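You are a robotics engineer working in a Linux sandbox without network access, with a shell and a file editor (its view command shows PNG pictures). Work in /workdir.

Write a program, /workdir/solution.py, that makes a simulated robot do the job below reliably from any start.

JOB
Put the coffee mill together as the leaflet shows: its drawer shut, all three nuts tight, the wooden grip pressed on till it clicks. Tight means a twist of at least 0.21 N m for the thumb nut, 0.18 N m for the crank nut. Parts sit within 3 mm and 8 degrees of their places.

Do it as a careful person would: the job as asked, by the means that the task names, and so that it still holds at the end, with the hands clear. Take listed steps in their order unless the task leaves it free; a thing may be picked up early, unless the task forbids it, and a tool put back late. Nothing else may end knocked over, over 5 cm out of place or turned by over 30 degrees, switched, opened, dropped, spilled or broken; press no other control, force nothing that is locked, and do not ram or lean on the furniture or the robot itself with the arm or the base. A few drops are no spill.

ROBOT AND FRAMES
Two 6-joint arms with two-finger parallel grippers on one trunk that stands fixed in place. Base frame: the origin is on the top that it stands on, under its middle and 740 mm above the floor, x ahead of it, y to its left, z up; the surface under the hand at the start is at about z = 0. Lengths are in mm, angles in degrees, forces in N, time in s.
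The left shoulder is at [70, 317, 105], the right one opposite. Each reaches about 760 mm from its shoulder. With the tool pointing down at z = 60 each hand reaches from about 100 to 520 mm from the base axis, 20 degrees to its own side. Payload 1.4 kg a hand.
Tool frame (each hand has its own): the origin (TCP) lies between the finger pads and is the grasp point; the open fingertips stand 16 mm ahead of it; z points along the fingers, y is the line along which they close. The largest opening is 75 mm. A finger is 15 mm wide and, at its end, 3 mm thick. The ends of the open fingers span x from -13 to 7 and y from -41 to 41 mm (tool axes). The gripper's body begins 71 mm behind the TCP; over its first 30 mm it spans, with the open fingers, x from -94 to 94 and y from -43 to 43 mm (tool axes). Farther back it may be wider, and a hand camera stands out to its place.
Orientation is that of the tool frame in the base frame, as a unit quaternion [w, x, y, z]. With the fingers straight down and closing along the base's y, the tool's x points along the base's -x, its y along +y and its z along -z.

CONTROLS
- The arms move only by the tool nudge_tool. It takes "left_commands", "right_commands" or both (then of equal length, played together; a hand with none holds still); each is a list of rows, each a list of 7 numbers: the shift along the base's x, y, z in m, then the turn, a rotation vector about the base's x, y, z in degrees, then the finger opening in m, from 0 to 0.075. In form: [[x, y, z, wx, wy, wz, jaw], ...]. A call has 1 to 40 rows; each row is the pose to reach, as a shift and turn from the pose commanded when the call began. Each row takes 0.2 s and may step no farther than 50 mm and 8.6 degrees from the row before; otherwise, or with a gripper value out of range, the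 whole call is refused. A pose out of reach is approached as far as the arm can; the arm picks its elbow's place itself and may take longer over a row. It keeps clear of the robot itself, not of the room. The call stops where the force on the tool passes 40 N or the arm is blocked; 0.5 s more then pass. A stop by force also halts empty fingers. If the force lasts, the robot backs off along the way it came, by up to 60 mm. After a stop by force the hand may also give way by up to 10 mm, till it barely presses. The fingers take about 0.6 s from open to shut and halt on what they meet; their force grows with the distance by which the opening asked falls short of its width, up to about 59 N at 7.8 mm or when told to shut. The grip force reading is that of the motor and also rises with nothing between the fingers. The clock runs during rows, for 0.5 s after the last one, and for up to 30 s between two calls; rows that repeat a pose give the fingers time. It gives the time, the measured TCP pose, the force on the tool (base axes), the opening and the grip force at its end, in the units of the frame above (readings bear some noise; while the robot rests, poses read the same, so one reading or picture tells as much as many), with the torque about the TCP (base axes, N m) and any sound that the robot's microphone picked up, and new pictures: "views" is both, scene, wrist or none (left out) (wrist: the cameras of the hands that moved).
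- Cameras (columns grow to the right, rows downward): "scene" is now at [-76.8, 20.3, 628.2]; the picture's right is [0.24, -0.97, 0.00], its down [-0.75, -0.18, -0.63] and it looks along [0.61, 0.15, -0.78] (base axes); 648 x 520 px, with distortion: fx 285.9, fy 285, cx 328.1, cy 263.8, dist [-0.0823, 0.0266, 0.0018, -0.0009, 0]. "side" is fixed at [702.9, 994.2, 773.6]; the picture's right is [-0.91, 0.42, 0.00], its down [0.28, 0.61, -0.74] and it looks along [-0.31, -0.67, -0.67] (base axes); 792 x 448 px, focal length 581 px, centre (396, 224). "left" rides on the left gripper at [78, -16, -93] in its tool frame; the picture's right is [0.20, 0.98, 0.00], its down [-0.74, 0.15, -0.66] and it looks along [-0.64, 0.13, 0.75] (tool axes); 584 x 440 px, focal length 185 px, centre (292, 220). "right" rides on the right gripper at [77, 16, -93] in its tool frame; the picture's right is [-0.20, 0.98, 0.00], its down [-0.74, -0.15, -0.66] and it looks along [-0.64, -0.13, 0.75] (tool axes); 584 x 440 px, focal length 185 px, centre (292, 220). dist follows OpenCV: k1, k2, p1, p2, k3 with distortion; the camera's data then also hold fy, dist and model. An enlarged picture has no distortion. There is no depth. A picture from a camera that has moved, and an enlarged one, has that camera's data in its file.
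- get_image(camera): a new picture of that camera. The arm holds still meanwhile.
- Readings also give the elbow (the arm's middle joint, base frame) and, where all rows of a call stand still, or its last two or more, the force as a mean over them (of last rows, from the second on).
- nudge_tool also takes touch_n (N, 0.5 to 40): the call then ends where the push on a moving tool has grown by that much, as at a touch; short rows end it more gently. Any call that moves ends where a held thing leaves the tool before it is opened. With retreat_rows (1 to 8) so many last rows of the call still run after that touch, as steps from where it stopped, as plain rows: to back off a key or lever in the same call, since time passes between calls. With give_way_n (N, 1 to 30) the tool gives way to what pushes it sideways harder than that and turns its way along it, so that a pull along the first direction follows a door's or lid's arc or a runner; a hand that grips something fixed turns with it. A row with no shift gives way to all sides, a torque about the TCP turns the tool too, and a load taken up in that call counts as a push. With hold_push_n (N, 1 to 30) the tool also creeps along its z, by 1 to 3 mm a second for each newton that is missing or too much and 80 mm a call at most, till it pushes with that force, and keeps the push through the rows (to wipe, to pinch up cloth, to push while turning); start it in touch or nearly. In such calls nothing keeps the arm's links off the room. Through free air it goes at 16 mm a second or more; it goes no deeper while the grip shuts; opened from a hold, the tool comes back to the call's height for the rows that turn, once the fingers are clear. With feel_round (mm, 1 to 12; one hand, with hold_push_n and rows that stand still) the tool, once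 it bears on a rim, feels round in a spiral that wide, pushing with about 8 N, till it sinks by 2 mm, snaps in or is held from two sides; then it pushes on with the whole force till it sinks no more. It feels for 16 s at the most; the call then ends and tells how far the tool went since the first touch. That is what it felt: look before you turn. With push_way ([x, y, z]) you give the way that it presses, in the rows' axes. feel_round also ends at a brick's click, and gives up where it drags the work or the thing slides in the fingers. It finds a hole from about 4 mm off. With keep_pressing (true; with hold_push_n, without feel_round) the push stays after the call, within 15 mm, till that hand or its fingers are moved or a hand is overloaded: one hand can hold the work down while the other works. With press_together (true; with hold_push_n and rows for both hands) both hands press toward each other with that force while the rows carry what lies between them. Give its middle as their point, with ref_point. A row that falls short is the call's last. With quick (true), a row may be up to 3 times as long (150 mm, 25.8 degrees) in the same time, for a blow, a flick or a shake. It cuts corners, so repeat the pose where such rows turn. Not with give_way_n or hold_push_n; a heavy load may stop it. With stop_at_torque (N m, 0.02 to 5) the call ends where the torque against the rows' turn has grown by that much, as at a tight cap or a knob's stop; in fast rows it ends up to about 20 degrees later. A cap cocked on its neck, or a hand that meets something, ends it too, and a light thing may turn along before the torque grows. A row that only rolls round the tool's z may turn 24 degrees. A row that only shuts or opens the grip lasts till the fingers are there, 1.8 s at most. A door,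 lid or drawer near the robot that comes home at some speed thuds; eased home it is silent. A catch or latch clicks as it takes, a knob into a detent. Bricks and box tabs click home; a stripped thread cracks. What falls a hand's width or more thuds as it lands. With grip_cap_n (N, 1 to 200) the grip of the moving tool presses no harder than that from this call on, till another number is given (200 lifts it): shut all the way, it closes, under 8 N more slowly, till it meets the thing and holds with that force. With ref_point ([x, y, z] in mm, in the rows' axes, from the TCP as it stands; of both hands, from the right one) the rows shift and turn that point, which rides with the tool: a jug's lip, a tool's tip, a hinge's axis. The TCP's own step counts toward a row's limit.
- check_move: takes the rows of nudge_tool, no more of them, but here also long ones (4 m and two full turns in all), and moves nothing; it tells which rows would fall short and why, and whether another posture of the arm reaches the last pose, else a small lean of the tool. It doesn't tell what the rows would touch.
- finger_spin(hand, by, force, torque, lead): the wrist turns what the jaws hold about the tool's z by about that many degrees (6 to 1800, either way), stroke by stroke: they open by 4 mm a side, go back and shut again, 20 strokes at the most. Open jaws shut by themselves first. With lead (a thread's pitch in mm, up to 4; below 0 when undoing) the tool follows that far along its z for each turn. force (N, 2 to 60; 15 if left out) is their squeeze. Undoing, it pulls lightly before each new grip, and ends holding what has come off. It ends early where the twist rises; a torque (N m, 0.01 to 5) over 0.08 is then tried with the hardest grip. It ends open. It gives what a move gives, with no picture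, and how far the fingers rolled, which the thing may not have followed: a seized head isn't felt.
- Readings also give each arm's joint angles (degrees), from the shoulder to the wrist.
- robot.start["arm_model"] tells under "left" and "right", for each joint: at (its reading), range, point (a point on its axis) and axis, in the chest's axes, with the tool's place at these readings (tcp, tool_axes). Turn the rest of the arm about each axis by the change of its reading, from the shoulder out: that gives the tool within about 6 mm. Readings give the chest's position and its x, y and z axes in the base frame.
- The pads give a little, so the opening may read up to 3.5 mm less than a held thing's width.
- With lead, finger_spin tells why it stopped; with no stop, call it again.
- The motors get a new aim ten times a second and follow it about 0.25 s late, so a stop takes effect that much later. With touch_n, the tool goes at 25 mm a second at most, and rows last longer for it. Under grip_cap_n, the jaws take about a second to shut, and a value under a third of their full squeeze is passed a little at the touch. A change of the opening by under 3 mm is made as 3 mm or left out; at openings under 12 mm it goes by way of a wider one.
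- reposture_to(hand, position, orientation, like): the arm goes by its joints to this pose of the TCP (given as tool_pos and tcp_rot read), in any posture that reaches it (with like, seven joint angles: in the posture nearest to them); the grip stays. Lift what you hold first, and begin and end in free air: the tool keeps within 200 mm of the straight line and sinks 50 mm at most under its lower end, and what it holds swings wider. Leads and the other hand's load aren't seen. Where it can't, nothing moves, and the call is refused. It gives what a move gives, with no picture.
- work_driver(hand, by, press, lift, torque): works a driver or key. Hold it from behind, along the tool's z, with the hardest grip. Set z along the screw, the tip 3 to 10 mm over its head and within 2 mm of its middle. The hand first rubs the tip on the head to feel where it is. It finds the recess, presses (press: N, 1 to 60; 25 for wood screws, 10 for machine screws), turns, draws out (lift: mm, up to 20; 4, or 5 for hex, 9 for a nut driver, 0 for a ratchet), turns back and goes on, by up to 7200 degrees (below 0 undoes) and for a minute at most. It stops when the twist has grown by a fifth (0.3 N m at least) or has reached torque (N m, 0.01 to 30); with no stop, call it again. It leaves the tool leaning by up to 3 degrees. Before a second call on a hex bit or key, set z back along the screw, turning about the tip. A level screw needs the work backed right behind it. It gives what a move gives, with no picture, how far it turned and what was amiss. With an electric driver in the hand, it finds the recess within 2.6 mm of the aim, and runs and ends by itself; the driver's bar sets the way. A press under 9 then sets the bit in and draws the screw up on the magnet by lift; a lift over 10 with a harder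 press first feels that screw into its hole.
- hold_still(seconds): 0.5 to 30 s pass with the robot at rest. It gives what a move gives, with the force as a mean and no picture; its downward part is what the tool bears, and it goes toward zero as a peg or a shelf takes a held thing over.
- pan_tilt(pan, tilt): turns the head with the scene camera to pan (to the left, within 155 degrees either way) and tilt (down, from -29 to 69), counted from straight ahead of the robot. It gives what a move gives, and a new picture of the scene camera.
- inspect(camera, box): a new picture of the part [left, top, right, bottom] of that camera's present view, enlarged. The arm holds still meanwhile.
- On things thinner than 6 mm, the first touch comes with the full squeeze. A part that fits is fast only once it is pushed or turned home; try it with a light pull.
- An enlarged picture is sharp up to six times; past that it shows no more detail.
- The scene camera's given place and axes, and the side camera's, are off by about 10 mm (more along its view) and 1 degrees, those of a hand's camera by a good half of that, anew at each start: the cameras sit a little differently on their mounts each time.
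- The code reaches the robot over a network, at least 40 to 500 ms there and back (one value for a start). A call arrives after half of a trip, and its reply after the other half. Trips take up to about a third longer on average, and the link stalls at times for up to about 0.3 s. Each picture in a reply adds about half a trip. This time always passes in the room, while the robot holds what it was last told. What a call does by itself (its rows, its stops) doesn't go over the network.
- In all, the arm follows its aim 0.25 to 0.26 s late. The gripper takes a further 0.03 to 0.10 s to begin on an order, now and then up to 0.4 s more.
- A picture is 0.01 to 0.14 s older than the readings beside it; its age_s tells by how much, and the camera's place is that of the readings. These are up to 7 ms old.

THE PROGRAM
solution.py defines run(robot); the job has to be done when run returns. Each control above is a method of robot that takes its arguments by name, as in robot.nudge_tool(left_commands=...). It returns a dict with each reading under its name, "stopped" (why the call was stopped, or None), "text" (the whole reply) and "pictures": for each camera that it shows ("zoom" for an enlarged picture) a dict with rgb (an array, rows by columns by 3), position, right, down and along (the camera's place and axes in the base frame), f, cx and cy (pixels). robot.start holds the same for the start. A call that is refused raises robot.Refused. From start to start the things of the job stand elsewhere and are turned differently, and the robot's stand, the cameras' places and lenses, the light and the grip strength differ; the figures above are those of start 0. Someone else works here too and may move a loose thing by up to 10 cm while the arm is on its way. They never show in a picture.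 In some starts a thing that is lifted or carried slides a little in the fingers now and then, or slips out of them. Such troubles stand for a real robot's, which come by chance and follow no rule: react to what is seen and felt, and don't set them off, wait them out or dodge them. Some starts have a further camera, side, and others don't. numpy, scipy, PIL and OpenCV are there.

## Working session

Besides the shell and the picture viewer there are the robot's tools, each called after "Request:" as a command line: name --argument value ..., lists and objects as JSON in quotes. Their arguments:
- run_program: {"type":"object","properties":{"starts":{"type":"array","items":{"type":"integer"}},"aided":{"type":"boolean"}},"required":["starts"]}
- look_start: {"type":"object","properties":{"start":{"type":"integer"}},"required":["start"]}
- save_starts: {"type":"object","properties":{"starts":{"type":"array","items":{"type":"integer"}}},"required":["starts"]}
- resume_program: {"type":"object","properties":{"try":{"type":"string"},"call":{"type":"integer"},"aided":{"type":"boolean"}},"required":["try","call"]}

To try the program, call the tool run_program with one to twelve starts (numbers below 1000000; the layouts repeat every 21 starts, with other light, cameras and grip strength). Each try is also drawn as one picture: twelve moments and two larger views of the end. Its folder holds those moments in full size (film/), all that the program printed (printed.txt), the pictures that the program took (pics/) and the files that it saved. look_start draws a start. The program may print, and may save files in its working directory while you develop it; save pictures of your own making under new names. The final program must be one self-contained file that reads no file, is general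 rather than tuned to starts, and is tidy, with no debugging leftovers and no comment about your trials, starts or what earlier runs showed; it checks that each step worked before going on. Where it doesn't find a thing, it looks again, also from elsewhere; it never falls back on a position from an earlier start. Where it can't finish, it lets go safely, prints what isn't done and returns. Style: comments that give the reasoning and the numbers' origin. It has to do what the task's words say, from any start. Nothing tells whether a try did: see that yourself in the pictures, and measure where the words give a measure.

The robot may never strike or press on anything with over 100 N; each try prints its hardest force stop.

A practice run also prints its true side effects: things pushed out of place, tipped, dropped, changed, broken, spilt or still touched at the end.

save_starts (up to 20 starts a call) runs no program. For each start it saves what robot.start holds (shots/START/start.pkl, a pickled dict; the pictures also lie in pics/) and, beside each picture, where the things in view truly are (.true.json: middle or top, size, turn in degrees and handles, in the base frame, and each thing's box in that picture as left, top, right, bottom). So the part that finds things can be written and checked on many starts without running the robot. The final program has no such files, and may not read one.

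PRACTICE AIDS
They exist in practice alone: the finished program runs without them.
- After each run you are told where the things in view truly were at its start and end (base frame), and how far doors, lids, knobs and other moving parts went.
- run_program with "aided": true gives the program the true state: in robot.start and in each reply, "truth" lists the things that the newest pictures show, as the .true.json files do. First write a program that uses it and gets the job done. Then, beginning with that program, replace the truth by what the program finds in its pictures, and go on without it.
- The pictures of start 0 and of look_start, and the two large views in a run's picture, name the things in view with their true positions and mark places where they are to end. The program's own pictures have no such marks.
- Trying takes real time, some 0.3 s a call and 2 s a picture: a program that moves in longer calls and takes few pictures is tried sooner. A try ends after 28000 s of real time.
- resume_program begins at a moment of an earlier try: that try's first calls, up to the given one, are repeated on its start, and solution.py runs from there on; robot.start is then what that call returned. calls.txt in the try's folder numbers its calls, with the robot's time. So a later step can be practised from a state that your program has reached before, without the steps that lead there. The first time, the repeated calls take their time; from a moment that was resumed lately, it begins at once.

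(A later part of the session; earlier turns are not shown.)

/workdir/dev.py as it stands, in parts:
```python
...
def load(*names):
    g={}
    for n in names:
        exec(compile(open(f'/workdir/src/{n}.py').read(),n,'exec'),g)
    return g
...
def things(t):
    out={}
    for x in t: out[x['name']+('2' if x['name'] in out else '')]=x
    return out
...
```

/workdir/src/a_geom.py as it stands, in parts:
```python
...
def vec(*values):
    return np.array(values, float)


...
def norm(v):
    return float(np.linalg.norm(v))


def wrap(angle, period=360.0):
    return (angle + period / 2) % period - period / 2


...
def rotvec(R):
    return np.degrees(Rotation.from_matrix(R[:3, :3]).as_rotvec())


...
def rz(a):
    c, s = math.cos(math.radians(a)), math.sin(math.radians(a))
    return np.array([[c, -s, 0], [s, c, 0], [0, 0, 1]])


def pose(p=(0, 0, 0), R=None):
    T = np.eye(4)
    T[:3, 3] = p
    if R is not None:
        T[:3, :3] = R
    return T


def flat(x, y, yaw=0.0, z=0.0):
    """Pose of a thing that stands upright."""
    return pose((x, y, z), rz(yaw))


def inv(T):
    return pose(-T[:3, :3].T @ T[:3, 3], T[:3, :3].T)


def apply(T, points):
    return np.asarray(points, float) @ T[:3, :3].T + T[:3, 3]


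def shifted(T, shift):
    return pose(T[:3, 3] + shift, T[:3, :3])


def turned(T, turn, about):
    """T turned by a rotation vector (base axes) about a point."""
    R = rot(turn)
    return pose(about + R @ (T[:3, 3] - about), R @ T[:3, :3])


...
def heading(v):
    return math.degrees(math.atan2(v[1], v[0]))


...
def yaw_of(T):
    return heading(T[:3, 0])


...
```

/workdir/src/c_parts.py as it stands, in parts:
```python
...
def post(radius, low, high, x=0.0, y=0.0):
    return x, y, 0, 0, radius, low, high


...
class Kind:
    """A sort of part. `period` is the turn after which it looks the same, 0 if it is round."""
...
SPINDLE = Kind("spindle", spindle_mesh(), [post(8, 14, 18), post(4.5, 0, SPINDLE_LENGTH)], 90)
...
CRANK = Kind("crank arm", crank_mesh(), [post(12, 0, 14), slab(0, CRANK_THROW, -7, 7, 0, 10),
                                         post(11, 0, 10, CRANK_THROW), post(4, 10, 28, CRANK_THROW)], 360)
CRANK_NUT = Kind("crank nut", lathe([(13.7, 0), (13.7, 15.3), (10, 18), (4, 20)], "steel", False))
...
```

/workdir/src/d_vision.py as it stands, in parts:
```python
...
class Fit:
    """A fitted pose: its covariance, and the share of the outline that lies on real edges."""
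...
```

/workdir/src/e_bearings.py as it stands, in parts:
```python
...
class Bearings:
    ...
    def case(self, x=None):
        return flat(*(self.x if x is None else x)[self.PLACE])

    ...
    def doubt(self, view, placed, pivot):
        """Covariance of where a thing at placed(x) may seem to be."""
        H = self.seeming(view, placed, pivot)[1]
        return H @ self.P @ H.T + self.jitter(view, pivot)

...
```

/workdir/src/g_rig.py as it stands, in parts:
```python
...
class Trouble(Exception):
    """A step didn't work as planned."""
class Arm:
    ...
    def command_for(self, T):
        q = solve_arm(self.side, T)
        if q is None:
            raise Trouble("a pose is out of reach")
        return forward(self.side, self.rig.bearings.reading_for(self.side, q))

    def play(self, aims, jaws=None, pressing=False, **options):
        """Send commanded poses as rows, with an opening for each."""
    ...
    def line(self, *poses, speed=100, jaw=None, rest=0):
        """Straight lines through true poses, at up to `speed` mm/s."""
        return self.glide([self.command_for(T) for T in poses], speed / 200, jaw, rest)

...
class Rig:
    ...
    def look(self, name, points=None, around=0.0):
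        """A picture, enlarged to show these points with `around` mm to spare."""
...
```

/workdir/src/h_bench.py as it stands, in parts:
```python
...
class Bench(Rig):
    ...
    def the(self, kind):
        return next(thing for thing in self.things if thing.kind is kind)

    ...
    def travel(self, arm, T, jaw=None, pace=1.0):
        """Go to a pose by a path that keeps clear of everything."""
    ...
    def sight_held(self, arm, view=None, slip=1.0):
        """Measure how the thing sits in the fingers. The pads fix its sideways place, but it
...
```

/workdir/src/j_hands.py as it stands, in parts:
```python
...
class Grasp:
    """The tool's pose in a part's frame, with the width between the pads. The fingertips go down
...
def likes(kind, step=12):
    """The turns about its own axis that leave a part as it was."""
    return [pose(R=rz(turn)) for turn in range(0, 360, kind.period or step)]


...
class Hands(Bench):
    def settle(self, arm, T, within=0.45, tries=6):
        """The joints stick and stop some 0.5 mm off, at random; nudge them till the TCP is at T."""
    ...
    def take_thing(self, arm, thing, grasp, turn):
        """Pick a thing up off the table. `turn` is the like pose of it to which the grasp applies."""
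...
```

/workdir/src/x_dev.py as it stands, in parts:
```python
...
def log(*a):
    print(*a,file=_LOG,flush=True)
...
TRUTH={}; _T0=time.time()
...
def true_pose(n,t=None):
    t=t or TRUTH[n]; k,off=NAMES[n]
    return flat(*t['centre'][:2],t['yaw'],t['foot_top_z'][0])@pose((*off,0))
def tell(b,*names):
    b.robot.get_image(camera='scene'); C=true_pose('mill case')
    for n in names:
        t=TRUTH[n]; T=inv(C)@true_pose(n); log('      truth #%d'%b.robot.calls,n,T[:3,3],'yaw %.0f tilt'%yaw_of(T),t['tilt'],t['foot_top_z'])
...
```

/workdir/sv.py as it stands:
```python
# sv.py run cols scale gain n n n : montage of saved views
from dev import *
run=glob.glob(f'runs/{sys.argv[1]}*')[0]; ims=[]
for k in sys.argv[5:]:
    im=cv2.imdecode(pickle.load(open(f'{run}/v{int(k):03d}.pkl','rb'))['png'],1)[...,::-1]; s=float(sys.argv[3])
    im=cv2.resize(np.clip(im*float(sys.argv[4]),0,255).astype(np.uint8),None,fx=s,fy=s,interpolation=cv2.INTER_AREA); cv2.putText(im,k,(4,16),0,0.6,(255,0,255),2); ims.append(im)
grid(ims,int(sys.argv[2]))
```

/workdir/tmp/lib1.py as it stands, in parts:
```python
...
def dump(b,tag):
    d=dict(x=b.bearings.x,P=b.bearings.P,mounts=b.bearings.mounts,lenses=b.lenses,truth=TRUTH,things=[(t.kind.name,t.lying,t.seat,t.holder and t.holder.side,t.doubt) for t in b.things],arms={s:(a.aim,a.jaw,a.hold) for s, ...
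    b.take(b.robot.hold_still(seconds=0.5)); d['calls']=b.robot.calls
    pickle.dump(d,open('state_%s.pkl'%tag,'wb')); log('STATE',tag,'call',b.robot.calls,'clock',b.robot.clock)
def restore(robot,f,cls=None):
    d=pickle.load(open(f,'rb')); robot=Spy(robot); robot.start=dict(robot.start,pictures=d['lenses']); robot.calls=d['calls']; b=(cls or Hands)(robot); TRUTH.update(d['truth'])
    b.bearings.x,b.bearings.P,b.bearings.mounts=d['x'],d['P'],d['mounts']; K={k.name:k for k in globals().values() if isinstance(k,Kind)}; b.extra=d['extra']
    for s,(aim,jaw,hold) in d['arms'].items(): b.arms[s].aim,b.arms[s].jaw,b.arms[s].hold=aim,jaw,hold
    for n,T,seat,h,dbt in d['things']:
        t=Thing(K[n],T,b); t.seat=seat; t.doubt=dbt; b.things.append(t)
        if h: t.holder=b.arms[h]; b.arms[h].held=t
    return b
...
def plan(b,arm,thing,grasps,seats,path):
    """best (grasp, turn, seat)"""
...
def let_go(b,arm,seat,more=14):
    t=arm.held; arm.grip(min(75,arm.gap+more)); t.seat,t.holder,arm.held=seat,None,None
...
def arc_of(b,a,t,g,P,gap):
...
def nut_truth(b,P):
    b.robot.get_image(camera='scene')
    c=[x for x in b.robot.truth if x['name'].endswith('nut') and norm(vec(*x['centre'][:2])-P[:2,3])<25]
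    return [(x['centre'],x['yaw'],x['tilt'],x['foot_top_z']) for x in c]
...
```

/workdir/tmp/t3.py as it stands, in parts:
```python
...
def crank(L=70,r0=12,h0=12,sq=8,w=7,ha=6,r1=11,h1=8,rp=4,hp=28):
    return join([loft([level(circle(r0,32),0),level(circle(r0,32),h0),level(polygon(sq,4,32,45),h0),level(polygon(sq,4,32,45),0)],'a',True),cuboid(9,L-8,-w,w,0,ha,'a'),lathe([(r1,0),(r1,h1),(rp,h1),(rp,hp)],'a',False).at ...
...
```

```bash
cd /workdir && cat runs/021_start13/log.txt; tail -5 runs/021_start13/printed.txt; sed -n '1p;50p;100p;$p' runs/021_start13/replies.txt | cut -c1-60
```

```text
PLAN hopper cover (np.float64(32.0), 40, 59, 357)
    sight_loose v0 #261 ['hopper cover', 'left'] 0.70 n496 s2.7 [ 1.69 -0.99  0.09  0.59  0.09 -3.06]
    sight_held v1 #265 ['left'] 0.50 n504 s1.1 [-0.29  0.08  0.52  0.94  0.08  0.36]
[ 8.77  0.   23.66] [ 8.6   0.48 23.48] [-0.66 -0.93 -0.07] 56.9
    sight_held v2 #267 ['left'] 0.49 n291 s0.3 [0.   0.01 0.3  0.11 0.69 0.08]
    hover #271 part [ -0.22   0.04 208.38] lag [-0.14 -0.17  0.64] [0.02 0.11 0.28] F [0.7 0.3 0.3] gap 56.9
      truth #272 hopper cover [  0.71  -0.22 209.  ] yaw 179 tilt 0 [209.0, 225.0]
      truth #272 steel spindle [ 0.    0.49 65.  ] yaw 45 tilt 0 [65.0, 206.0]
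    202 #273 part [ -0.43   0.12 201.54] lag [-0.36 -0.27  0.47] [0.07 0.05 0.19] F [ 1.8 -0.2  2.3] gap 56.9
    196 #274 part [  0.75  -0.52 195.91] lag [0.91 0.13 0.1 ] [0.01 0.05 0.21] F [1.2 0.  1. ] gap 56.7
    190 #275 part [ -0.06  -0.13 190.59] lag [ 0.09 -0.17 -0.57] [0.03 0.1  0.15] F [ 2.  -0.6  2.5] gap 56.7
    182 #276 part [ -0.49   0.44 181.95] lag [-0.64 -0.07  0.06] [0.01 0.05 0.21] F [-0.1  0.2  0.4] gap 56.7
    144 #277 part [ -0.35   0.56 144.16] lag [-0.59  0.14 -0.13] [-0.04  0.15  0.19] F [ 3.3 -0.1  0.6] gap 56.7
      truth #278 hopper cover [  0.     0.49 144.  ] yaw 179 tilt 0 [144.0, 161.0]
      truth #278 steel spindle [ 0.    0.49 65.  ] yaw 45 tilt 0 [65.0, 206.0]
      truth #281 hopper cover [  0.     0.49 142.  ] yaw 179 tilt 0 [142.0, 158.0]
      truth #281 steel spindle [ 0.    0.49 65.  ] yaw 45 tilt 0 [65.0, 206.0]
      truth #283 hopper cover [  0.     0.49 142.  ] yaw 179 tilt 0 [142.0, 158.0]
      truth #283 steel spindle [ 0.    0.49 65.  ] yaw 45 tilt 0 [65.0, 206.0]
STATE hopper call 284 clock 365.0
PLAN grind ring (np.float64(22.3), 40, 314, 357)
    sight_loose v5 #286 ['grind ring', 'left'] 0.49 n337 s1.1 [ 1.36  0.01  0.73 -0.14 -0.15  1.72]
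    sight_held v6 #292 ['left'] 0.62 n580 s0.7 [0.16 0.18 0.89 0.32 0.2  0.07]
[ 4.88  0.   18.43] [ 4.25  0.26 18.07] [-0.16  0.4  -0.  ] 36.9
    sight_held v7 #294 ['left'] 0.61 n572 s0.6 [ 0.03  0.38 -0.05  0.04  0.24 -0.03]
    hover #297 part [  0.45  -0.14 209.68] lag [ 0.47  0.17 -0.63] [ 0.18  0.25 -0.01] F [ 1.4  0.2 -0.5] gap 36.9
      truth #298 notched grind ring [  2.12  -0.22 209.  ] yaw -47 tilt 1 [209.0, 222.0]
      truth #298 steel spindle [ 0.    0.49 65.  ] yaw 45 tilt 0 [65.0, 206.0]
    202 #299 part [  0.28  -0.54 202.75] lag [ 0.64 -0.23 -0.7 ] [ 0.17  0.3  -0.08] F [ 1.7 -0.4  0.3] gap 36.9
    196 #300 part [  0.49  -0.73 197.02] lag [ 0.92 -0.22 -0.98] [0.18 0.25 0.01] F [ 1.1 -0.7  2. ] gap 36.9
    190 #301 part [  0.97   0.2  191.3 ] lag [ 0.59  0.78 -1.25] [0.14 0.25 0.08] F [1.6 1.  1. ] gap 36.9
    182 #302 part [  0.29   0.59 182.27] lag [-0.14  0.58 -0.22] [0.15 0.3  0.03] F [2.4 0.5 0.5] gap 36.9
    160 #303 part [  0.38   0.38 159.81] lag [0.07 0.49 0.24] [0.15 0.3  0.08] F [2.3 0.8 1.2] gap 36.9
      truth #304 notched grind ring [  1.41   0.49 160.  ] yaw -47 tilt 1 [160.0, 172.0]
      truth #304 steel spindle [ 0.71 -0.22 65.  ] yaw 45 tilt 0 [65.0, 206.0]
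      truth #307 notched grind ring [  0.71  -0.22 158.  ] yaw -47 tilt 0 [158.0, 170.0]
      truth #307 steel spindle [ 0.    0.49 65.  ] yaw 45 tilt 0 [65.0, 206.0]
      truth #309 notched grind ring [  0.71  -0.22 158.  ] yaw -47 tilt 0 [158.0, 170.0]
      truth #309 steel spindle [ 0.    0.49 65.  ] yaw 45 tilt 0 [65.0, 206.0]
STATE grind call 310 clock 401.2
PLAN lock ring (np.float64(17.9), 35, 243, 357)
    sight_loose v10 #312 ['lock ring', 'left'] 0.54 n336 s1.0 [ 1.16 -1.81 -0.14 -0.17  0.08  0.17]
    sight_held v11 #318 ['left'] 0.56 n278 s1.2 [ 0.39 -0.25  1.28  0.43 -0.58  0.01]
[ 3.37  0.   18.62] [ 3.38  0.52 18.43] [-0.2   0.74  0.01] 24.7
    sight_held v12 #320 ['left'] 0.56 n282 s0.5 [ 0.05  0.22  0.   -0.15  0.07  0.  ]
    hover #323 part [  0.14  -0.5  209.96] lag [ 0.43 -0.23 -0.96] [-0.04 -0.08 -0.05] F [0.8 0.3 1.7] gap 24.7
      truth #324 lock ring [  0.71  -0.22 210.  ] yaw -49 tilt 1 [210.0, 218.0]
      truth #324 steel spindle [ 0.    0.49 65.  ] yaw 45 tilt 0 [65.0, 206.0]
    202 #325 part [ -0.06   0.15 202.41] lag [-0.19  0.07 -0.43] [-0.   -0.15 -0.03] F [ 2.  -0.2  1.4] gap 24.7
    196 #326 part [ -0.28  -0.21 195.97] lag [-0.11 -0.33 -0.01] [-0.01 -0.26 -0.08] F [ 2.2 -0.6  1.4] gap 24.7
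    190 #327 part [  0.21   0.32 189.35] lag [-0.13  0.37  0.62] [ 0.02 -0.2  -0.07] F [2. 0. 1.] gap 24.7
    182 #328 part [ -0.03   0.27 182.13] lag [-0.26  0.17 -0.15] [ 0.02 -0.15 -0.07] F [1.5 0.3 2.1] gap 24.7
    172 #329 part [  0.16   0.8  171.9 ] lag [-0.49  0.68  0.08] [ 0.03 -0.11 -0.02] F [1.  0.2 1.1] gap 24.7
      truth #330 lock ring [  0.71  -0.22 172.  ] yaw -49 tilt 1 [172.0, 180.0]
      truth #330 steel spindle [-0.71 -0.22 65.  ] yaw 45 tilt 0 [65.0, 206.0]
      truth #333 lock ring [  0.71  -0.22 170.  ] yaw -48 tilt 0 [170.0, 178.0]
      truth #333 steel spindle [-0.71 -0.22 65.  ] yaw 45 tilt 0 [65.0, 206.0]
      truth #335 lock ring [  0.71  -0.22 170.  ] yaw -48 tilt 0 [170.0, 178.0]
      truth #335 steel spindle [-0.71 -0.22 65.  ] yaw 45 tilt 0 [65.0, 206.0]
STATE lock call 336 clock 438.0
PLAN crank arm (np.float64(25.5), 35, 72, 360)
    sight_loose v15 #338 ['crank arm', 'left'] 0.74 n512 s0.9 [ 1.75 -0.25  0.01  0.04 -0.24 -0.41]
    sight_held v16 #344 ['left'] 0.67 n208 s1.2 [-0.6   0.15  0.07  0.19 -0.45 -0.36]
[-20.97   0.    35.66] [-21.29   0.34  35.48] [ 0.14 -0.16 -0.05] 13.0
    sight_held v17 #346 ['left'] 0.62 n369 s0.5 [-0.05 -0.07 -0.01  0.35  0.02 -0.11]
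STATE crankhover call 348 clock 459.6
    hover #350 part [ -0.1   -0.43 208.62] lag [ 0.17 -0.4   0.21] [ 0.07 -0.28  0.01] F [ 0.4 -1.1  2.7] gap 13.0
      truth #351 crank arm [  1.06  -0.58 208.  ] yaw -45 tilt 1 [208.0, 237.0]
      truth #351 steel spindle [-0.71 -0.22 65.  ] yaw 45 tilt 0 [65.0, 206.0]
    202 #352 part [ -2.01   1.29 205.69] lag [-2.16 -0.5  -3.16] [ 0.18  0.77 -0.08] F [ 1.2 -0.5  3.1] gap 13.0
      truth #353 crank arm [ -0.35   2.25 205.  ] yaw -45 tilt 1 [205.0, 234.0]
      truth #353 steel spindle [-0.71  1.19 65.  ] yaw 45 tilt 2 [65.0, 206.0]
   #355 466s nudge_tool None ["left joints allow a turn about the tool's z of: [130.0, -120.0]", 'heard: thud']
      truth #356 crank arm [  49.81 -111.74    0.  ] yaw -146 tilt 14 [0.0, 38.0]
      truth #356 steel spindle [ 0.    0.49 65.  ] yaw 45 tilt 0 [65.0, 206.0]
      truth #358 crank arm [  51.71 -114.85    0.  ] yaw -161 tilt 0 [0.0, 28.0]
      truth #358 steel spindle [ 0.    0.49 65.  ] yaw 45 tilt 0 [65.0, 206.0]
STATE crank call 359 clock 469.0
190 110
PLAN crank nut None
                ~~~~^^^^^^^^^^^^^^^^^^^^^^^^^^^^^^^^^^^^^^^^^^^^^^^^^
  File "solution.py", line 1446, in plan
    return best[1:]
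           ~~~~^^^^
TypeError: 'NoneType' object is not subscriptable
#260 334.2 [3] nudge_tool [21] ["left joints allow a turn ab
#309 399.9 [88] get_image ['scene'] []
#359 469.0 [164] hold_still [0.5] []
#359 469.0 [164] hold_still [0.5] []
```

```bash
cd /workdir && cat >> src/j_hands.py <<'E'

    def sink(self, arm, T, speed=25):
        """Lower the hand to T. Gives whether it got there: the joints' friction alone leaves it
        up to 1.2 mm short, and beyond that the arm bears on something with 3 N for each mm."""
        arm.line(T, speed=speed, rest=1)
        if 1.0 < arm.T[2, 3] - T[2, 3] < 2.0:
            arm.line(shifted(T, -1.5 * Z), speed=speed, rest=1)
        return arm.T[2, 3] - T[2, 3] < 1.0

    def feel_in(self, arm, T, capture, doubt=(1.5, 0.9), tries=14):
        """Get a bore over its shaft. T is the tool's pose at first touch. The wrist is too soft
        to slide the part about, so it is dabbed down where the hole most likely is; each miss
        rules out what lies within `capture` mm. Gives the pose found, with the part 3.5 mm in."""
        ticks = np.arange(-7, 7.01, 0.35)
        ahead, aside = np.meshgrid(ticks, ticks, indexing="ij")
        axes = rz(heading(T[:3, 1]) - 90)
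        belief = (1 + (ahead / doubt[0]) ** 2 / 4 + (aside / doubt[1]) ** 2 / 4) ** -3
        for _ in range(tries):
            best = ndimage.gaussian_filter(belief, capture / 0.7).argmax()
            aim = shifted(T, axes @ (ahead.flat[best], aside.flat[best], 0))
            # Coming from above, the joints have taken up their play before the last step.
            arm.line(shifted(aim, 8 * Z), shifted(aim, 2.5 * Z), speed=40, rest=1)
            self.settle(arm, shifted(aim, 2.5 * Z), max(0.5, capture / 2.5), 3)
            landed = (arm.T[:3, 3] - T[:3, 3]) @ axes
            if self.sink(arm, shifted(aim, -3.5 * Z)):
                return aim
            belief *= 1 - 0.85 * np.exp(-(((ahead - landed[0]) ** 2 + (aside - landed[1]) ** 2) / capture ** 2) ** 2)
            arm.line(shifted(aim, 5 * Z), speed=40)
        raise Trouble(f"the {arm.held.kind.name} doesn't go on")
E
cat >> src/x_dev.py <<'E'
_sink=Hands.sink
def _sink2(self,arm,T,*a,**k):
    C=inv(self.bearings.case()); H=arm.hold if arm.held else np.eye(4); p0=(C@arm.T@H)[:3,3]; r=_sink(self,arm,T,*a,**k)
    log('     sink #%d'%self.robot.calls,r,p0,'->',(C@arm.T@H)[:3,3],'short %.1f'%(arm.T[2,3]-T[2,3]),'F',arm.force); return r
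Hands.sink=_sink2
E
cat > tmp/e7.py <<'E'
def run(robot):
    b=restore(robot,'/workdir/runs/021_start13/state_crankhover.pkl'); a=b.arms['left']; B=b.bearings
    t=b.the(CRANK); sp=b.the(SPINDLE); seat=flat(0,0,-45,178); T=B.case()@seat@inv(a.hold); H=28
    rng=np.random.default_rng(1); name='crank arm'
    for k in range(16):
        o=vec(*rng.uniform(-2.2,2.2,2),0)
        a.line(shifted(T,o+(H+9)*Z),shifted(T,o+(H+2)*Z),speed=40,rest=1); b.sink(a,shifted(T,o+(H-3.5)*Z)); a.line(shifted(a.aimed,8*Z),speed=40)
    b.sight_held(a); tell(b,name,'steel spindle')
    A=b.feel_in(a,shifted(T,H*Z),1.0); log('in')
    for h in (8,12,16,20,26.5):
        if not b.sink(a,shifted(A,-h*Z)): break
    tell(b,name,'steel spindle')
    if h<20: dump(b,'stuck'); return
    let_go(b,a,seat,10); a.line(shifted(a.aimed,50*Z)); tell(b,name,'steel spindle'); b.look('left',t.middle,50)
    t=b.the(CRANK_NUT)
    # move the nut to a free place first
    g,turn,s=plan(b,a,t,[Grasp(27.4,4,10,l) for l in (0,10,20)],[inv(B.case())@flat(330,20)@k for k in likes(CRANK_NUT)],[(0,0,0),(0,0,30)])
    b.take_thing(a,t,g,turn); P=B.case()@s@inv(a.hold); b.travel(a,shifted(P,25*Z)); b.sink(a,shifted(P,0.5*Z)); t.lying=a.T@a.hold; t.lying=flat(*t.lying[:2,3]); let_go(b,a,None); a.line(shifted(a.aimed,40*Z)); dump(b,'crank')
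    g=Grasp(27.4,4,10,40); P=B.case()@pose((0,0,196)); sp.kind=Kind('x',SPINDLE.mesh,[post(3,0,125)]); th,span=arc_of(b,a,t,g,P,35); log(th,span)
    g,turn,seat=plan(b,a,t,[g],[flat(0,0,th,196)],[(0,0,0),(0,0,22)]); sp.kind=SPINDLE
    b.take_thing(a,t,g,turn); log(inv(g.tool)[:3,3],a.hold[:3,3],rotvec(a.hold@g.tool),a.gap)
    b.travel(a,B.case()@seat@pose((0,0,22))@inv(a.hold)); b.sight_held(a); b.look('left',apply(P,(0,0,10)),30); dump(b,'nuthover')
    T=B.case()@seat@inv(a.hold); A=b.feel_in(a,shifted(T,10*Z),1.5); log(nut_truth(b,P))
    for h in (5,7,9,11,13,15):
        ok=b.sink(a,shifted(A,-h*Z)); log(nut_truth(b,P))
        if not ok: break
    b.look('left',apply(P,(0,0,5)),30); dump(b,'on'); c=apply(a.T@a.hold,(0,0,0)); w=a.gap
    T=shifted(a.T,-0.7*Z); z0=nut_truth(b,P)[0][0][2]; z=z0; b.extra=dict(T=T,c=c,span=span)
    for k in range(26):
        n=10 if k<4 else 7
        Tk=shifted(T,(z-z0)*Z); arc=[a.command_for(turned(Tk,-s*Z,c)) for s in span*(0.5-0.5*np.cos(np.linspace(0,np.pi,n+1)))]
        if k==0: a.play(arc[1:],w-3,quick=True)
        else: a.play([arc[-1]]*2+arc[-2::-1]+[arc[0]]*3+arc[1:],[w+9]*(n+3)+[w-3]*(n+2),quick=True)
        lag=rotvec(a.aim@inv(a.read)); nt=nut_truth(b,P)
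        log(k,'#%d'%b.robot.calls,'t %.0f'%b.robot.clock,'lag',a.aim[:3,3]-a.read[:3,3],lag,'M',b.robot.last['left_torque'],'gap',a.gap,b.robot.last['left_grasp_force'],nt,[(TRUTH[x]['yaw'],TRUTH[x]['tilt']) for x in ('crank arm','steel spindle')]); z=nt[0][0][2]
        if abs(wrap(TRUTH['crank arm']['yaw']-yaw_of(b.the(CRANK).T)))>50 or lag[2]<-0.8 and k>3: break
    b.look('left',apply(P,(0,0,5)),30); dump(b,'tight')
E
./mk tmp/lib1.py tmp/e7.py
```

```text
(no output)
```

Request:
resume_program --try "021_start13" --call 348 --aided true

```text
start 13: the program crashed; ended at 552 s after 69 calls; force stops 0; side effects: none; picture: runs/022_start13/film.png
truly, at the start (base frame, mm): mill case middle [348.0, 288.0, 55.0], turned -135.0 degrees; grounds drawer middle [540.0, 315.0, 22.0], turned -132.0 degrees; outer burr middle [339.0, 437.0, 11.0], turned -32.0 degrees; steel spindle middle [253.0, 190.0, 81.0], turned -139.0 degrees; thrust washer middle [408.0, 84.0, 4.0], turned -47.0 degrees; cone burr middle [442.0, 199.0, 11.0], turned 55.0 degrees; spindle sleeve middle [296.0, 40.0, 14.0], turned -130.0 degrees; red hopper middle [562.0, 491.0, 29.0], turned 4.0 degrees; hopper cover middle [232.0, 568.0, 8.0], turned 107.0 degrees; notched grind ring middle [340.0, -47.0, 6.0], turned 134.0 degrees; lock ring middle [131.0, 128.0, 4.0], turned 63.0 degrees; crank arm middle [217.0, 332.0, 14.0], turned -108.0 degrees; thumb nut middle [139.0, -9.0, 8.0], turned -131.0 degrees; thumb nut middle [419.0, 154.0, 8.0], turned 62.0 degrees; crank nut middle [306.0, 131.0, 10.0], turned -130.0 degrees; wooden crank grip middle [145.0, 230.0, 13.0], turned -35.0 degrees
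truly, at the end (base frame, mm): mill case middle [348.0, 288.0, 55.0], turned -135.0 degrees; grounds drawer middle [540.0, 315.0, 22.0], turned -132.0 degrees; steel spindle middle [353.0, 283.0, 136.0], turned -90.0 degrees; spindle sleeve middle [352.0, 283.0, 128.0], turned -87.0 degrees; red hopper middle [355.0, 283.0, 118.0], turned 45.0 degrees; hopper cover middle [353.0, 283.0, 150.0], turned 45.0 degrees; notched grind ring middle [352.0, 283.0, 164.0], turned 177.0 degrees; lock ring middle [352.0, 283.0, 174.0], turned 177.0 degrees; crank arm middle [317.0, 283.0, 190.0], turned 180.0 degrees; thumb nut middle [139.0, -9.0, 8.0], turned -131.0 degrees; thumb nut middle [419.0, 154.0, 8.0], turned 62.0 degrees; crank nut middle [306.0, 131.0, 10.0], turned -130.0 degrees; wooden crank grip middle [144.0, 227.0, 13.0], turned -103.0 degrees; spindle block middle [253.0, 190.0, 13.0], turned -139.0 degrees; mill leaflet middle [694.0, 153.0, 133.0], turned -144.0 degrees
Traceback (most recent call last):
  File "solution.py", line 1546, in run
    b.take_thing(a,t,g,turn); P=B.case()@s@inv(a.hold); b.travel(a,shifted(P,25*Z)); b.sink(a,shifted(P,0.5*Z)); t.lying=a.T@a.hold; t.lying=flat(*t.lying[:2,3]); let_go(b,a,None); a.line(shifted(a.aimed,40*Z)); dump(b,'crank')
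    ~~~~~~~~~~~~^^^^^^^^^^^^
  File "solution.py", line 1307, in take_thing
    raise Trouble(f"the {thing.kind.name} isn't where it was")
<run_path>.Trouble: the crank nut isn't where it was
```

```bash
cd /workdir && cat runs/022_start13/log.txt; tail -5 runs/022_start13/printed.txt; sed -n '1p;50p;100p;$p' runs/022_start13/replies.txt | cut -c1-60
```

```text
     sink #350 False [ -0.32  -3.39 207.52] -> [ -3.48   0.06 205.78] short 2.9 F [ 0.7 -1.8  3.5]
     sink #353 False [  0.94  -5.26 207.48] -> [ -2.06  -1.24 205.9 ] short 3.1 F [ 1.5 -0.9  4.1]
     sink #356 False [  1.81  -1.57 206.89] -> [ -1.02   1.77 205.83] short 3.0 F [ 0.8 -0.3  4.4]
     sink #359 False [  0.14  -0.4  207.73] -> [ -2.65   3.42 205.68] short 2.8 F [ 2.  -0.6  4.5]
     sink #362 False [  2.98   0.77 207.59] -> [ -0.92   4.27 205.95] short 3.1 F [ 0.4 -0.2  4.3]
     sink #365 False [  0.08  -1.3  207.62] -> [ -2.73   2.12 205.6 ] short 2.9 F [ 1.1 -0.5  3.3]
     sink #368 False [  1.43  -3.37 207.38] -> [ -2.51   0.73 205.75] short 2.9 F [1.  0.3 4.3]
     sink #371 False [  1.46  -1.92 206.99] -> [ -1.12   2.2  205.87] short 3.1 F [1.2 1.1 4.7]
     sink #374 False [  2.74  -3.03 207.02] -> [ -0.99   1.1  205.95] short 3.1 F [1.1 1.3 3.5]
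     sink #377 False [  3.23  -1.72 206.98] -> [ -0.68   1.37 205.87] short 3.1 F [ 1.9 -0.6  6.2]
     sink #380 False [  1.32  -0.65 207.09] -> [ -2.63   2.47 205.82] short 2.9 F [ 0.7 -0.4  4.3]
     sink #383 False [ -0.9   -3.53 206.52] -> [ -4.3    0.31 205.72] short 2.7 F [ 1.8 -0.5  6.5]
     sink #386 True [ -0.94  -1.06 206.59] -> [ -1.14  -0.6  201.26] short -0.7 F [1.7 0.4 1.5]
     sink #389 False [  1.63  -0.46 206.92] -> [ -1.27   3.26 205.82] short 2.9 F [0.8 0.4 3. ]
     sink #392 False [  0.84  -4.79 206.88] -> [ -2.84  -1.14 205.78] short 2.9 F [ 0.  -1.   3.3]
     sink #395 False [  2.71  -0.98 207.15] -> [ -1.2    3.71 205.65] short 2.8 F [0.1 1.3 3.4]
    sight_held v0 #397 ['left'] 0.61 n367 s0.2 [-0.03 -0.01 -0.03  0.1  -0.16 -0.14]
      truth #398 crank arm [  2.47  -0.58 209.  ] yaw -45 tilt 1 [209.0, 238.0]
      truth #398 steel spindle [-0.71 -0.22 65.  ] yaw 44 tilt 0 [65.0, 206.0]
     sink #404 True [  0.37  -0.06 208.46] -> [  0.43   1.1  201.56] short -1.0 F [ 1.5 -0.6  0.5]
in
     sink #406 True [  0.43   1.1  201.56] -> [  0.21   0.47 197.81] short -0.3 F [ 2.6 -0.2  0.4]
     sink #407 True [  0.21   0.47 197.81] -> [  0.04   0.64 194.56] short 0.4 F [ 1.3 -0.5  1.1]
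     sink #408 True [  0.04   0.64 194.56] -> [  0.17   0.9  190.67] short 0.6 F [ 1.9 -0.1  0.4]
     sink #409 True [  0.17   0.9  190.67] -> [ -0.15   1.02 186.02] short -0.0 F [ 1.9 -0.1  1.1]
     sink #410 True [ -0.15   1.02 186.02] -> [ -0.23   0.45 180.57] short 1.0 F [ 2.1 -1.1  0.7]
      truth #411 crank arm [ -0.35  -0.58 180.  ] yaw -45 tilt 0 [180.0, 209.0]
      truth #411 steel spindle [-0.71 -0.22 65.  ] yaw 44 tilt 0 [65.0, 206.0]
      truth #414 crank arm [  1.06  -1.99 173.  ] yaw -45 tilt 4 [173.0, 207.0]
      truth #414 steel spindle [ 0.   -0.93 65.  ] yaw 45 tilt 1 [65.0, 206.0]
PLAN crank nut (np.float64(24.2), 20, 326, 312)
    sight_loose v2 #417 ['crank nut', 'left'] None
    b.take_thing(a,t,g,turn); P=B.case()@s@inv(a.hold); b.travel(a,shifted(P,25*Z)); b.sink(a,shifted(P,0.5*Z)); t.lying=a.T@a.hold; t.lying=flat(*t.lying[:2,3]); let_go(b,a,None); a.line(shifted(a.aimed,40*Z)); dump(b,'crank')
    ~~~~~~~~~~~~^^^^^^^^^^^^
  File "solution.py", line 1307, in take_thing
    raise Trouble(f"the {thing.kind.name} isn't where it was")
<run_path>.Trouble: the crank nut isn't where it was
#349 461.2 [137] nudge_tool [5] ["left joints allow a turn a
#398 529.4 [313] get_image ['scene'] []
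#417 552.2 [368] inspect ['left', 4] []
```

```bash
cd /workdir && ./py sv.py 022 3 0.8 1.3 0 1 2
```

```text
(no output)
```

View /workdir/tmp/a.png

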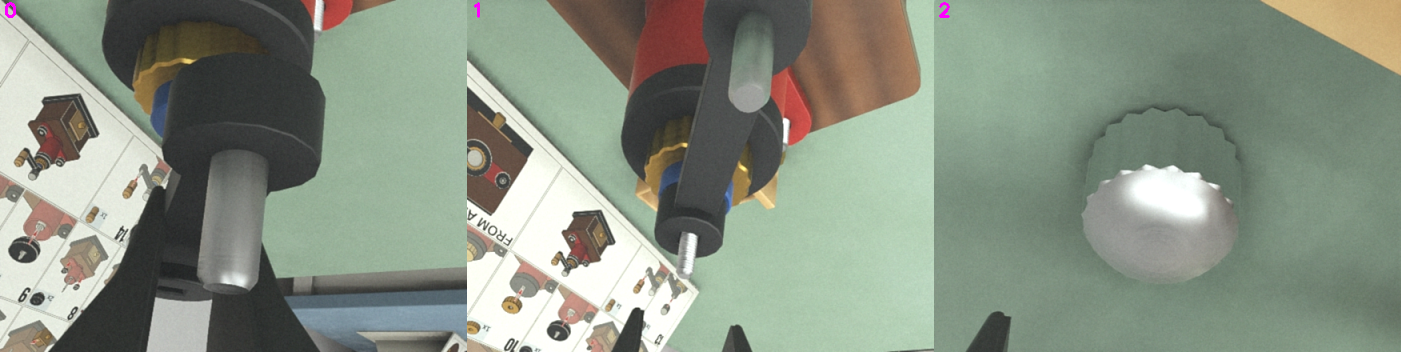

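```bash
cd /workdir && python3 - <<'E'
s=open('tmp/e7.py').read()
i=s.index("    t=b.the(CRANK_NUT)\n")
head='''def run(robot):
    b=restore(robot,'/workdir/runs/021_start13/state_crankhover.pkl'); a=b.arms['left']; B=b.bearings; b.robot.calls=416
    t=b.the(CRANK); sp=b.the(SPINDLE); t.seat,t.holder,a.held=flat(0,0,-45,178),None,None; a.aim=a.read; a.jaw=a.gap
    b.robot.get_image(camera='scene')
    old=b.sight_loose
    def sl(thing,name):
        f=old(thing,name)
        return f if f else Fit(shifted(true_pose('crank nut'),vec(0,0,0)))
    b.sight_loose=sl
'''
open('tmp/e7.py','w').write(head+s[i:])
E
./mk tmp/lib1.py tmp/e7.py
```

```text
(no output)
```

Request:
resume_program --try "022_start13" --call 416 --aided true

```text
start 13: the program crashed; ended at 569 s after 13 calls; force stops 0; side effects: none; picture: runs/023_start13/film.png
truly, at the start (base frame, mm): mill case middle [348.0, 288.0, 55.0], turned -135.0 degrees; grounds drawer middle [540.0, 315.0, 22.0], turned -132.0 degrees; outer burr middle [339.0, 437.0, 11.0], turned -32.0 degrees; steel spindle middle [253.0, 190.0, 81.0], turned -139.0 degrees; thrust washer middle [408.0, 84.0, 4.0], turned -47.0 degrees; cone burr middle [442.0, 199.0, 11.0], turned 55.0 degrees; spindle sleeve middle [296.0, 40.0, 14.0], turned -130.0 degrees; red hopper middle [562.0, 491.0, 29.0], turned 4.0 degrees; hopper cover middle [232.0, 568.0, 8.0], turned 107.0 degrees; notched grind ring middle [340.0, -47.0, 6.0], turned 134.0 degrees; lock ring middle [131.0, 128.0, 4.0], turned 63.0 degrees; crank arm middle [217.0, 332.0, 14.0], turned -108.0 degrees; thumb nut middle [139.0, -9.0, 8.0], turned -131.0 degrees; thumb nut middle [419.0, 154.0, 8.0], turned 62.0 degrees; crank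 nut middle [306.0, 131.0, 10.0], turned -130.0 degrees; wooden crank grip middle [145.0, 230.0, 13.0], turned -35.0 degrees
truly, at the end (base frame, mm): mill case middle [348.0, 288.0, 55.0], turned -135.0 degrees; grounds drawer middle [540.0, 315.0, 22.0], turned -132.0 degrees; steel spindle middle [353.0, 283.0, 136.0], turned -90.0 degrees; red hopper middle [355.0, 283.0, 118.0], turned 45.0 degrees; hopper cover middle [353.0, 283.0, 150.0], turned 45.0 degrees; notched grind ring middle [352.0, 283.0, 164.0], turned 177.0 degrees; lock ring middle [352.0, 283.0, 174.0], turned 177.0 degrees; crank arm middle [317.0, 283.0, 190.0], turned 180.0 degrees; thumb nut middle [139.0, -9.0, 8.0], turned -131.0 degrees; thumb nut middle [419.0, 154.0, 8.0], turned 62.0 degrees; crank nut middle [333.0, 21.0, 10.0], turned -144.0 degrees; wooden crank grip middle [144.0, 227.0, 13.0], turned -103.0 degrees; spindle block middle [253.0, 190.0, 13.0], turned -139.0 degrees; mill leaflet middle [694.0, 153.0, 133.0], turned -144.0 degrees
Traceback (most recent call last):
  File "solution.py", line 1543, in run
    g,turn,seat=plan(b,a,t,[g],[flat(0,0,th,196)],[(0,0,0),(0,0,22)]); sp.kind=SPINDLE
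                ~~~~^^^^^^^^^^^^^^^^^^^^^^^^^^^^^^^^^^^^^^^^^^^^^^^^^
  File "solution.py", line 1480, in plan
    return best[1:]
           ~~~~^^^^
TypeError: 'NoneType' object is not subscriptable
```

```bash
cd /workdir && cat runs/023_start13/log.txt; tail -5 runs/023_start13/printed.txt; sed -n '1p;50p;100p;$p' runs/023_start13/replies.txt | cut -c1-60
```

```text
PLAN crank nut (np.float64(24.2), 20, 326, 312)
    sight_loose v0 #419 ['crank nut', 'left'] None
    sight_held v1 #424 ['left'] None
     sink #426 True [199.97 169.62  27.42] -> [200.97 169.33   1.39] short 0.9 F [0.  0.8 0.1]
STATE crank call 429 clock 569.0
190 110
PLAN crank nut None
                ~~~~^^^^^^^^^^^^^^^^^^^^^^^^^^^^^^^^^^^^^^^^^^^^^^^^^
  File "solution.py", line 1480, in plan
    return best[1:]
           ~~~~^^^^
TypeError: 'NoneType' object is not subscriptable
#417 0.0 [237] get_image ['scene'] []
#429 569.0 [255] hold_still [0.5] []
```

```bash
cd /workdir && python3 - <<'E'
s=open('tmp/e7.py').read()
i=s.index("    t=b.the(CRANK_NUT)\n"); j=s.index("    g=Grasp(27.4,4,10,40)")
head='''def run(robot):
    b=restore(robot,'/workdir/runs/023_start13/state_crank.pkl'); a=b.arms['left']; B=b.bearings
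    sp=b.the(SPINDLE); t=b.the(CRANK_NUT)
    b.robot.get_image(camera='scene')
    old=b.sight_loose
    def sl(thing,name):
        f=old(thing,name)
        return f if f else Fit(shifted(true_pose('crank nut'),vec(0,0,0)))
    b.sight_loose=sl
'''
s=head+s[j:]
s=s.replace("[flat(0,0,th,196)]","[flat(0,0,th-span/2,196)]").replace("T=shifted(a.T,-0.7*Z);","T=turned(shifted(a.T,-0.7*Z),span/2*Z,c);").replace("if k==0: a.play(arc[1:],w-3,quick=True)","if k==0: a.play(arc[6:],w-3,quick=True)")
open('tmp/e7.py','w').write(s)
E
./mk tmp/lib1.py tmp/e7.py
```

```text
(no output)
```

Request:
resume_program --try "023_start13" --call 429 --aided true

```text
start 13: the program ran to its end; ended at 615 s after 42 calls; force stops 0; side effects: mill crank nut is still touched; picture: runs/024_start13/film.png
truly, at the start (base frame, mm): mill case middle [348.0, 288.0, 55.0], turned -135.0 degrees; grounds drawer middle [540.0, 315.0, 22.0], turned -132.0 degrees; outer burr middle [339.0, 437.0, 11.0], turned -32.0 degrees; steel spindle middle [253.0, 190.0, 81.0], turned -139.0 degrees; thrust washer middle [408.0, 84.0, 4.0], turned -47.0 degrees; cone burr middle [442.0, 199.0, 11.0], turned 55.0 degrees; spindle sleeve middle [296.0, 40.0, 14.0], turned -130.0 degrees; red hopper middle [562.0, 491.0, 29.0], turned 4.0 degrees; hopper cover middle [232.0, 568.0, 8.0], turned 107.0 degrees; notched grind ring middle [340.0, -47.0, 6.0], turned 134.0 degrees; lock ring middle [131.0, 128.0, 4.0], turned 63.0 degrees; crank arm middle [217.0, 332.0, 14.0], turned -108.0 degrees; thumb nut middle [139.0, -9.0, 8.0], turned -131.0 degrees; thumb nut middle [419.0, 154.0, 8.0], turned 62.0 degrees; crank nut middle [306.0, 131.0, 10.0], turned -130.0 degrees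; wooden crank grip middle [145.0, 230.0, 13.0], turned -35.0 degrees
truly, at the end (base frame, mm): mill case middle [348.0, 288.0, 55.0], turned -135.0 degrees; grounds drawer middle [540.0, 315.0, 22.0], turned -132.0 degrees; steel spindle middle [354.0, 282.0, 136.0], turned -171.0 degrees; red hopper middle [355.0, 283.0, 118.0], turned 45.0 degrees; hopper cover middle [355.0, 282.0, 150.0], turned -36.0 degrees; notched grind ring middle [355.0, 282.0, 164.0], turned 97.0 degrees; lock ring middle [355.0, 281.0, 174.0], turned 97.0 degrees; crank arm middle [349.0, 316.0, 191.0], turned 99.0 degrees; thumb nut middle [139.0, -9.0, 8.0], turned -131.0 degrees; thumb nut middle [419.0, 154.0, 8.0], turned 62.0 degrees; crank nut middle [355.0, 281.0, 208.0], turned 98.0 degrees; wooden crank grip middle [144.0, 227.0, 13.0], turned -103.0 degrees; spindle block middle [253.0, 190.0, 13.0], turned -139.0 degrees; mill leaflet middle [694.0, 153.0, 133.0], turned -144.0 degrees
```

```bash
cd /workdir && cat runs/024_start13/log.txt; tail -5 runs/024_start13/printed.txt; sed -n '1p;50p;100p;$p' runs/024_start13/replies.txt | cut -c1-60
```

```text
190 110
PLAN crank nut (np.float64(30.7), 40, 312, 360)
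    sight_loose v0 #432 ['crank nut', 'left'] None
    sight_held v1 #437 ['left'] 0.52 n415 s1.7 [0.19 0.18 1.91 1.55 2.03 0.37]
[ 6.31  0.   19.84] [ 5.94  0.16 18.4 ] [ 0.11  2.58 -0.71] 26.8
    sight_held v2 #439 ['left'] 0.58 n333 s0.4 [-0.    0.06 -0.02 -0.34  0.26  0.12]
STATE nuthover call 441 clock 584.1
     sink #446 False [ -0.22   0.1  207.71] -> [ -3.53   3.04 206.28] short 3.6 F [-1.3 -0.4  1.1]
     sink #452 True [  1.57  -1.02 207.94] -> [  0.59  -0.89 202.04] short -0.4 F [ 0.1 -0.6  0.6]
[([353.0, 283.0, 212.0], -97.0, 3, [201.0, 222.0])]
     sink #454 True [  0.59  -0.89 202.04] -> [  1.18  -1.47 200.12] short -0.8 F [ 1.2 -0.7  2.1]
[([353.0, 283.0, 210.0], -97.0, 2, [199.0, 220.0])]
     sink #456 True [  1.18  -1.47 200.12] -> [  1.64  -1.4  198.22] short -0.7 F [ 1.  -0.3  2.6]
[([352.0, 282.0, 208.0], -98.0, 1, [198.0, 218.0])]
     sink #459 True [  1.64  -1.4  198.22] -> [ -0.03   0.58 198.02] short 1.0 F [0.3 0.  3.9]
[([355.0, 282.0, 208.0], -98.0, 1, [198.0, 218.0])]
     sink #461 False [ -0.03   0.58 198.02] -> [  0.35   1.63 198.16] short 3.1 F [ 0.2 -0.2  4.9]
[([355.0, 282.0, 208.0], -98.0, 1, [198.0, 218.0])]
STATE on call 464 clock 605.3
0 #467 t 607 lag [ 0.11 -0.2  -0.46] [ 0.62  0.07 -0.75] M [0.06, 0.05, 0.02] gap 26.8 23.0 [([354.0, 282.0, 208.0], -153.0, 1, [198.0, 218.0])] [(163.0, 3), (-107.0, 1)]
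1 #469 t 614 lag [-0.89  0.6  -0.36] [ 0.45  0.2  -0.63] M [-0.01, 0.06, -0.02] gap 27.3 20.6 [([355.0, 281.0, 208.0], 98.0, 1, [197.0, 218.0])] [(99.0, 2), (-171.0, 1)]
STATE tight call 471 clock 615.1
#430 0.0 [17] get_image ['scene'] []
#471 615.1 [122] hold_still [0.5] []
```

```bash
cd /workdir
cat tmp/lay4.py; cat > tmp/t.py <<'E'
from dev import *
g=load('a_geom'); globals().update(g)
L=json.load(open('layouts.json'))
for k in range(20):
    t=L[str(k)] if isinstance(L,dict) else L[k]
    t=things(t) if isinstance(t,list) else t
    c=t['mill case']; p=vec(*c['centre'][:2]); s=t['steel spindle']['centre']
    print(k,p,'yaw',c['yaw'],'rL %.0f rR %.0f'%(norm(p-(60,300)),norm(p-(60,-300))),'spindle',s[:2],'d %.0f'%norm(p-s[:2]),[ (n,x['centre'][:2],x['yaw']) for n,x in t.items() if 'leaflet' in n], len(t))
E
./py tmp/t.py; ./py tmp/lay4.py
```

```text
from dev import *
g=load('a_geom'); globals().update(g)
L=json.load(open('layouts.json')); ims=[]
s=0.28
def P(p): return (int(215-p[1]*s+50),int(265-p[0]*s))
ab={'outer burr':'B','steel spindle':'S','thrust washer':'w','cone burr':'c','spindle sleeve':'s','red hopper':'H','hopper cover':'C','notched grind ring':'g','lock ring':'l','crank arm':'K','thumb nut':'t','crank nut':'n','wooden crank grip':'G','grounds drawer':'D'}
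for k in range(20):
    im=np.full((300,400,3),255,np.uint8)
    for sd in SIDES:
        cv2.circle(im,P(ARM_FOOT[sd]),12,(0,0,0),-1)
        for r in (450,600): cv2.circle(im,P(ARM_FOOT[sd]),int(r*s),(200,200,200),1)
    for t in L[str(k)]:
        T=flat(*t['centre'][:2],t['yaw']); a,b=t['size'][0]/2,t['size'][1]/2
        if t['name']=='steel spindle': a=b=30
        pts=np.array([P(apply(T,(x,y,0))) for x,y in((a,b),(-a,b),(-a,-b),(a,-b))])
        cv2.polylines(im,[pts],True,(200,0,0) if t['name']=='mill case' else (0,0,200),1)
        if t['name']=='mill case': cv2.line(im,P(t['centre']),P(apply(T,(0,-200,0))),(200,0,0),2)
        else: cv2.putText(im,ab[t['name']],P(t['centre']),0,0.4,(0,100,0),1)
    cv2.putText(im,str(k),(5,20),0,0.7,(0,0,0),2); cv2.rectangle(im,(0,0),(399,299),(0,0,0),1); ims.append(im)
grid(ims,4)
0 [239. 362.] yaw 117.0 rL 189 rR 686 spindle [468.0, 95.0] d 352 [] 16
1 [428. 193.] yaw -46.0 rL 383 rR 615 spindle [292.0, 121.0] d 154 [] 16
2 [402.  71.] yaw -177.0 rL 412 rR 505 spindle [206.0, -1.0] d 209 [] 16
3 [332. 210.] yaw -91.0 rL 287 rR 578 spindle [309.0, 71.0] d 141 [] 16
4 [394.  -4.] yaw 174.0 rL 452 rR 446 spindle [205.0, -73.0] d 201 [] 16
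5 [495. -50.] yaw 180.0 rL 558 rR 502 spindle [301.0, -45.0] d 194 [] 16
6 [428. -22.] yaw 177.0 rL 489 rR 461 spindle [251.0, 39.0] d 187 [] 16
7 [395. 175.] yaw -140.0 rL 358 rR 581 spindle [317.0, 53.0] d 145 [] 16
8 [365. 121.] yaw 21.0 rL 354 rR 520 spindle [332.0, -49.0] d 173 [] 16
9 [344. 211.] yaw -92.0 rL 298 rR 585 spindle [323.0, 60.0] d 152 [] 16
10 [331. 238.] yaw -151.0 rL 278 rR 602 spindle [327.0, 37.0] d 201 [] 16
11 [457. 186.] yaw -133.0 rL 413 rR 628 spindle [495.0, 42.0] d 149 [] 16
12 [429. 130.] yaw 91.0 rL 406 rR 567 spindle [397.0, -18.0] d 151 [] 16
13 [348. 288.] yaw -135.0 rL 288 rR 655 spindle [253.0, 190.0] d 136 [] 16
14 [461. -56.] yaw -174.0 rL 536 rR 469 spindle [320.0, -128.0] d 158 [] 16
15 [ 375. -270.] yaw 50.0 rL 651 rR 316 spindle [205.0, -142.0] d 213 [] 16
16 [472. 189.] yaw -138.0 rL 427 rR 639 spindle [493.0, -16.0] d 206 [] 16
17 [383. 112.] yaw -135.0 rL 374 rR 524 spindle [303.0, -44.0] d 175 [] 16
18 [513. -77.] yaw -6.0 rL 589 rR 505 spindle [356.0, -204.0] d 202 [] 16
19 [457. -55.] yaw -178.0 rL 533 rR 467 spindle [260.0, -118.0] d 207 [] 16
```

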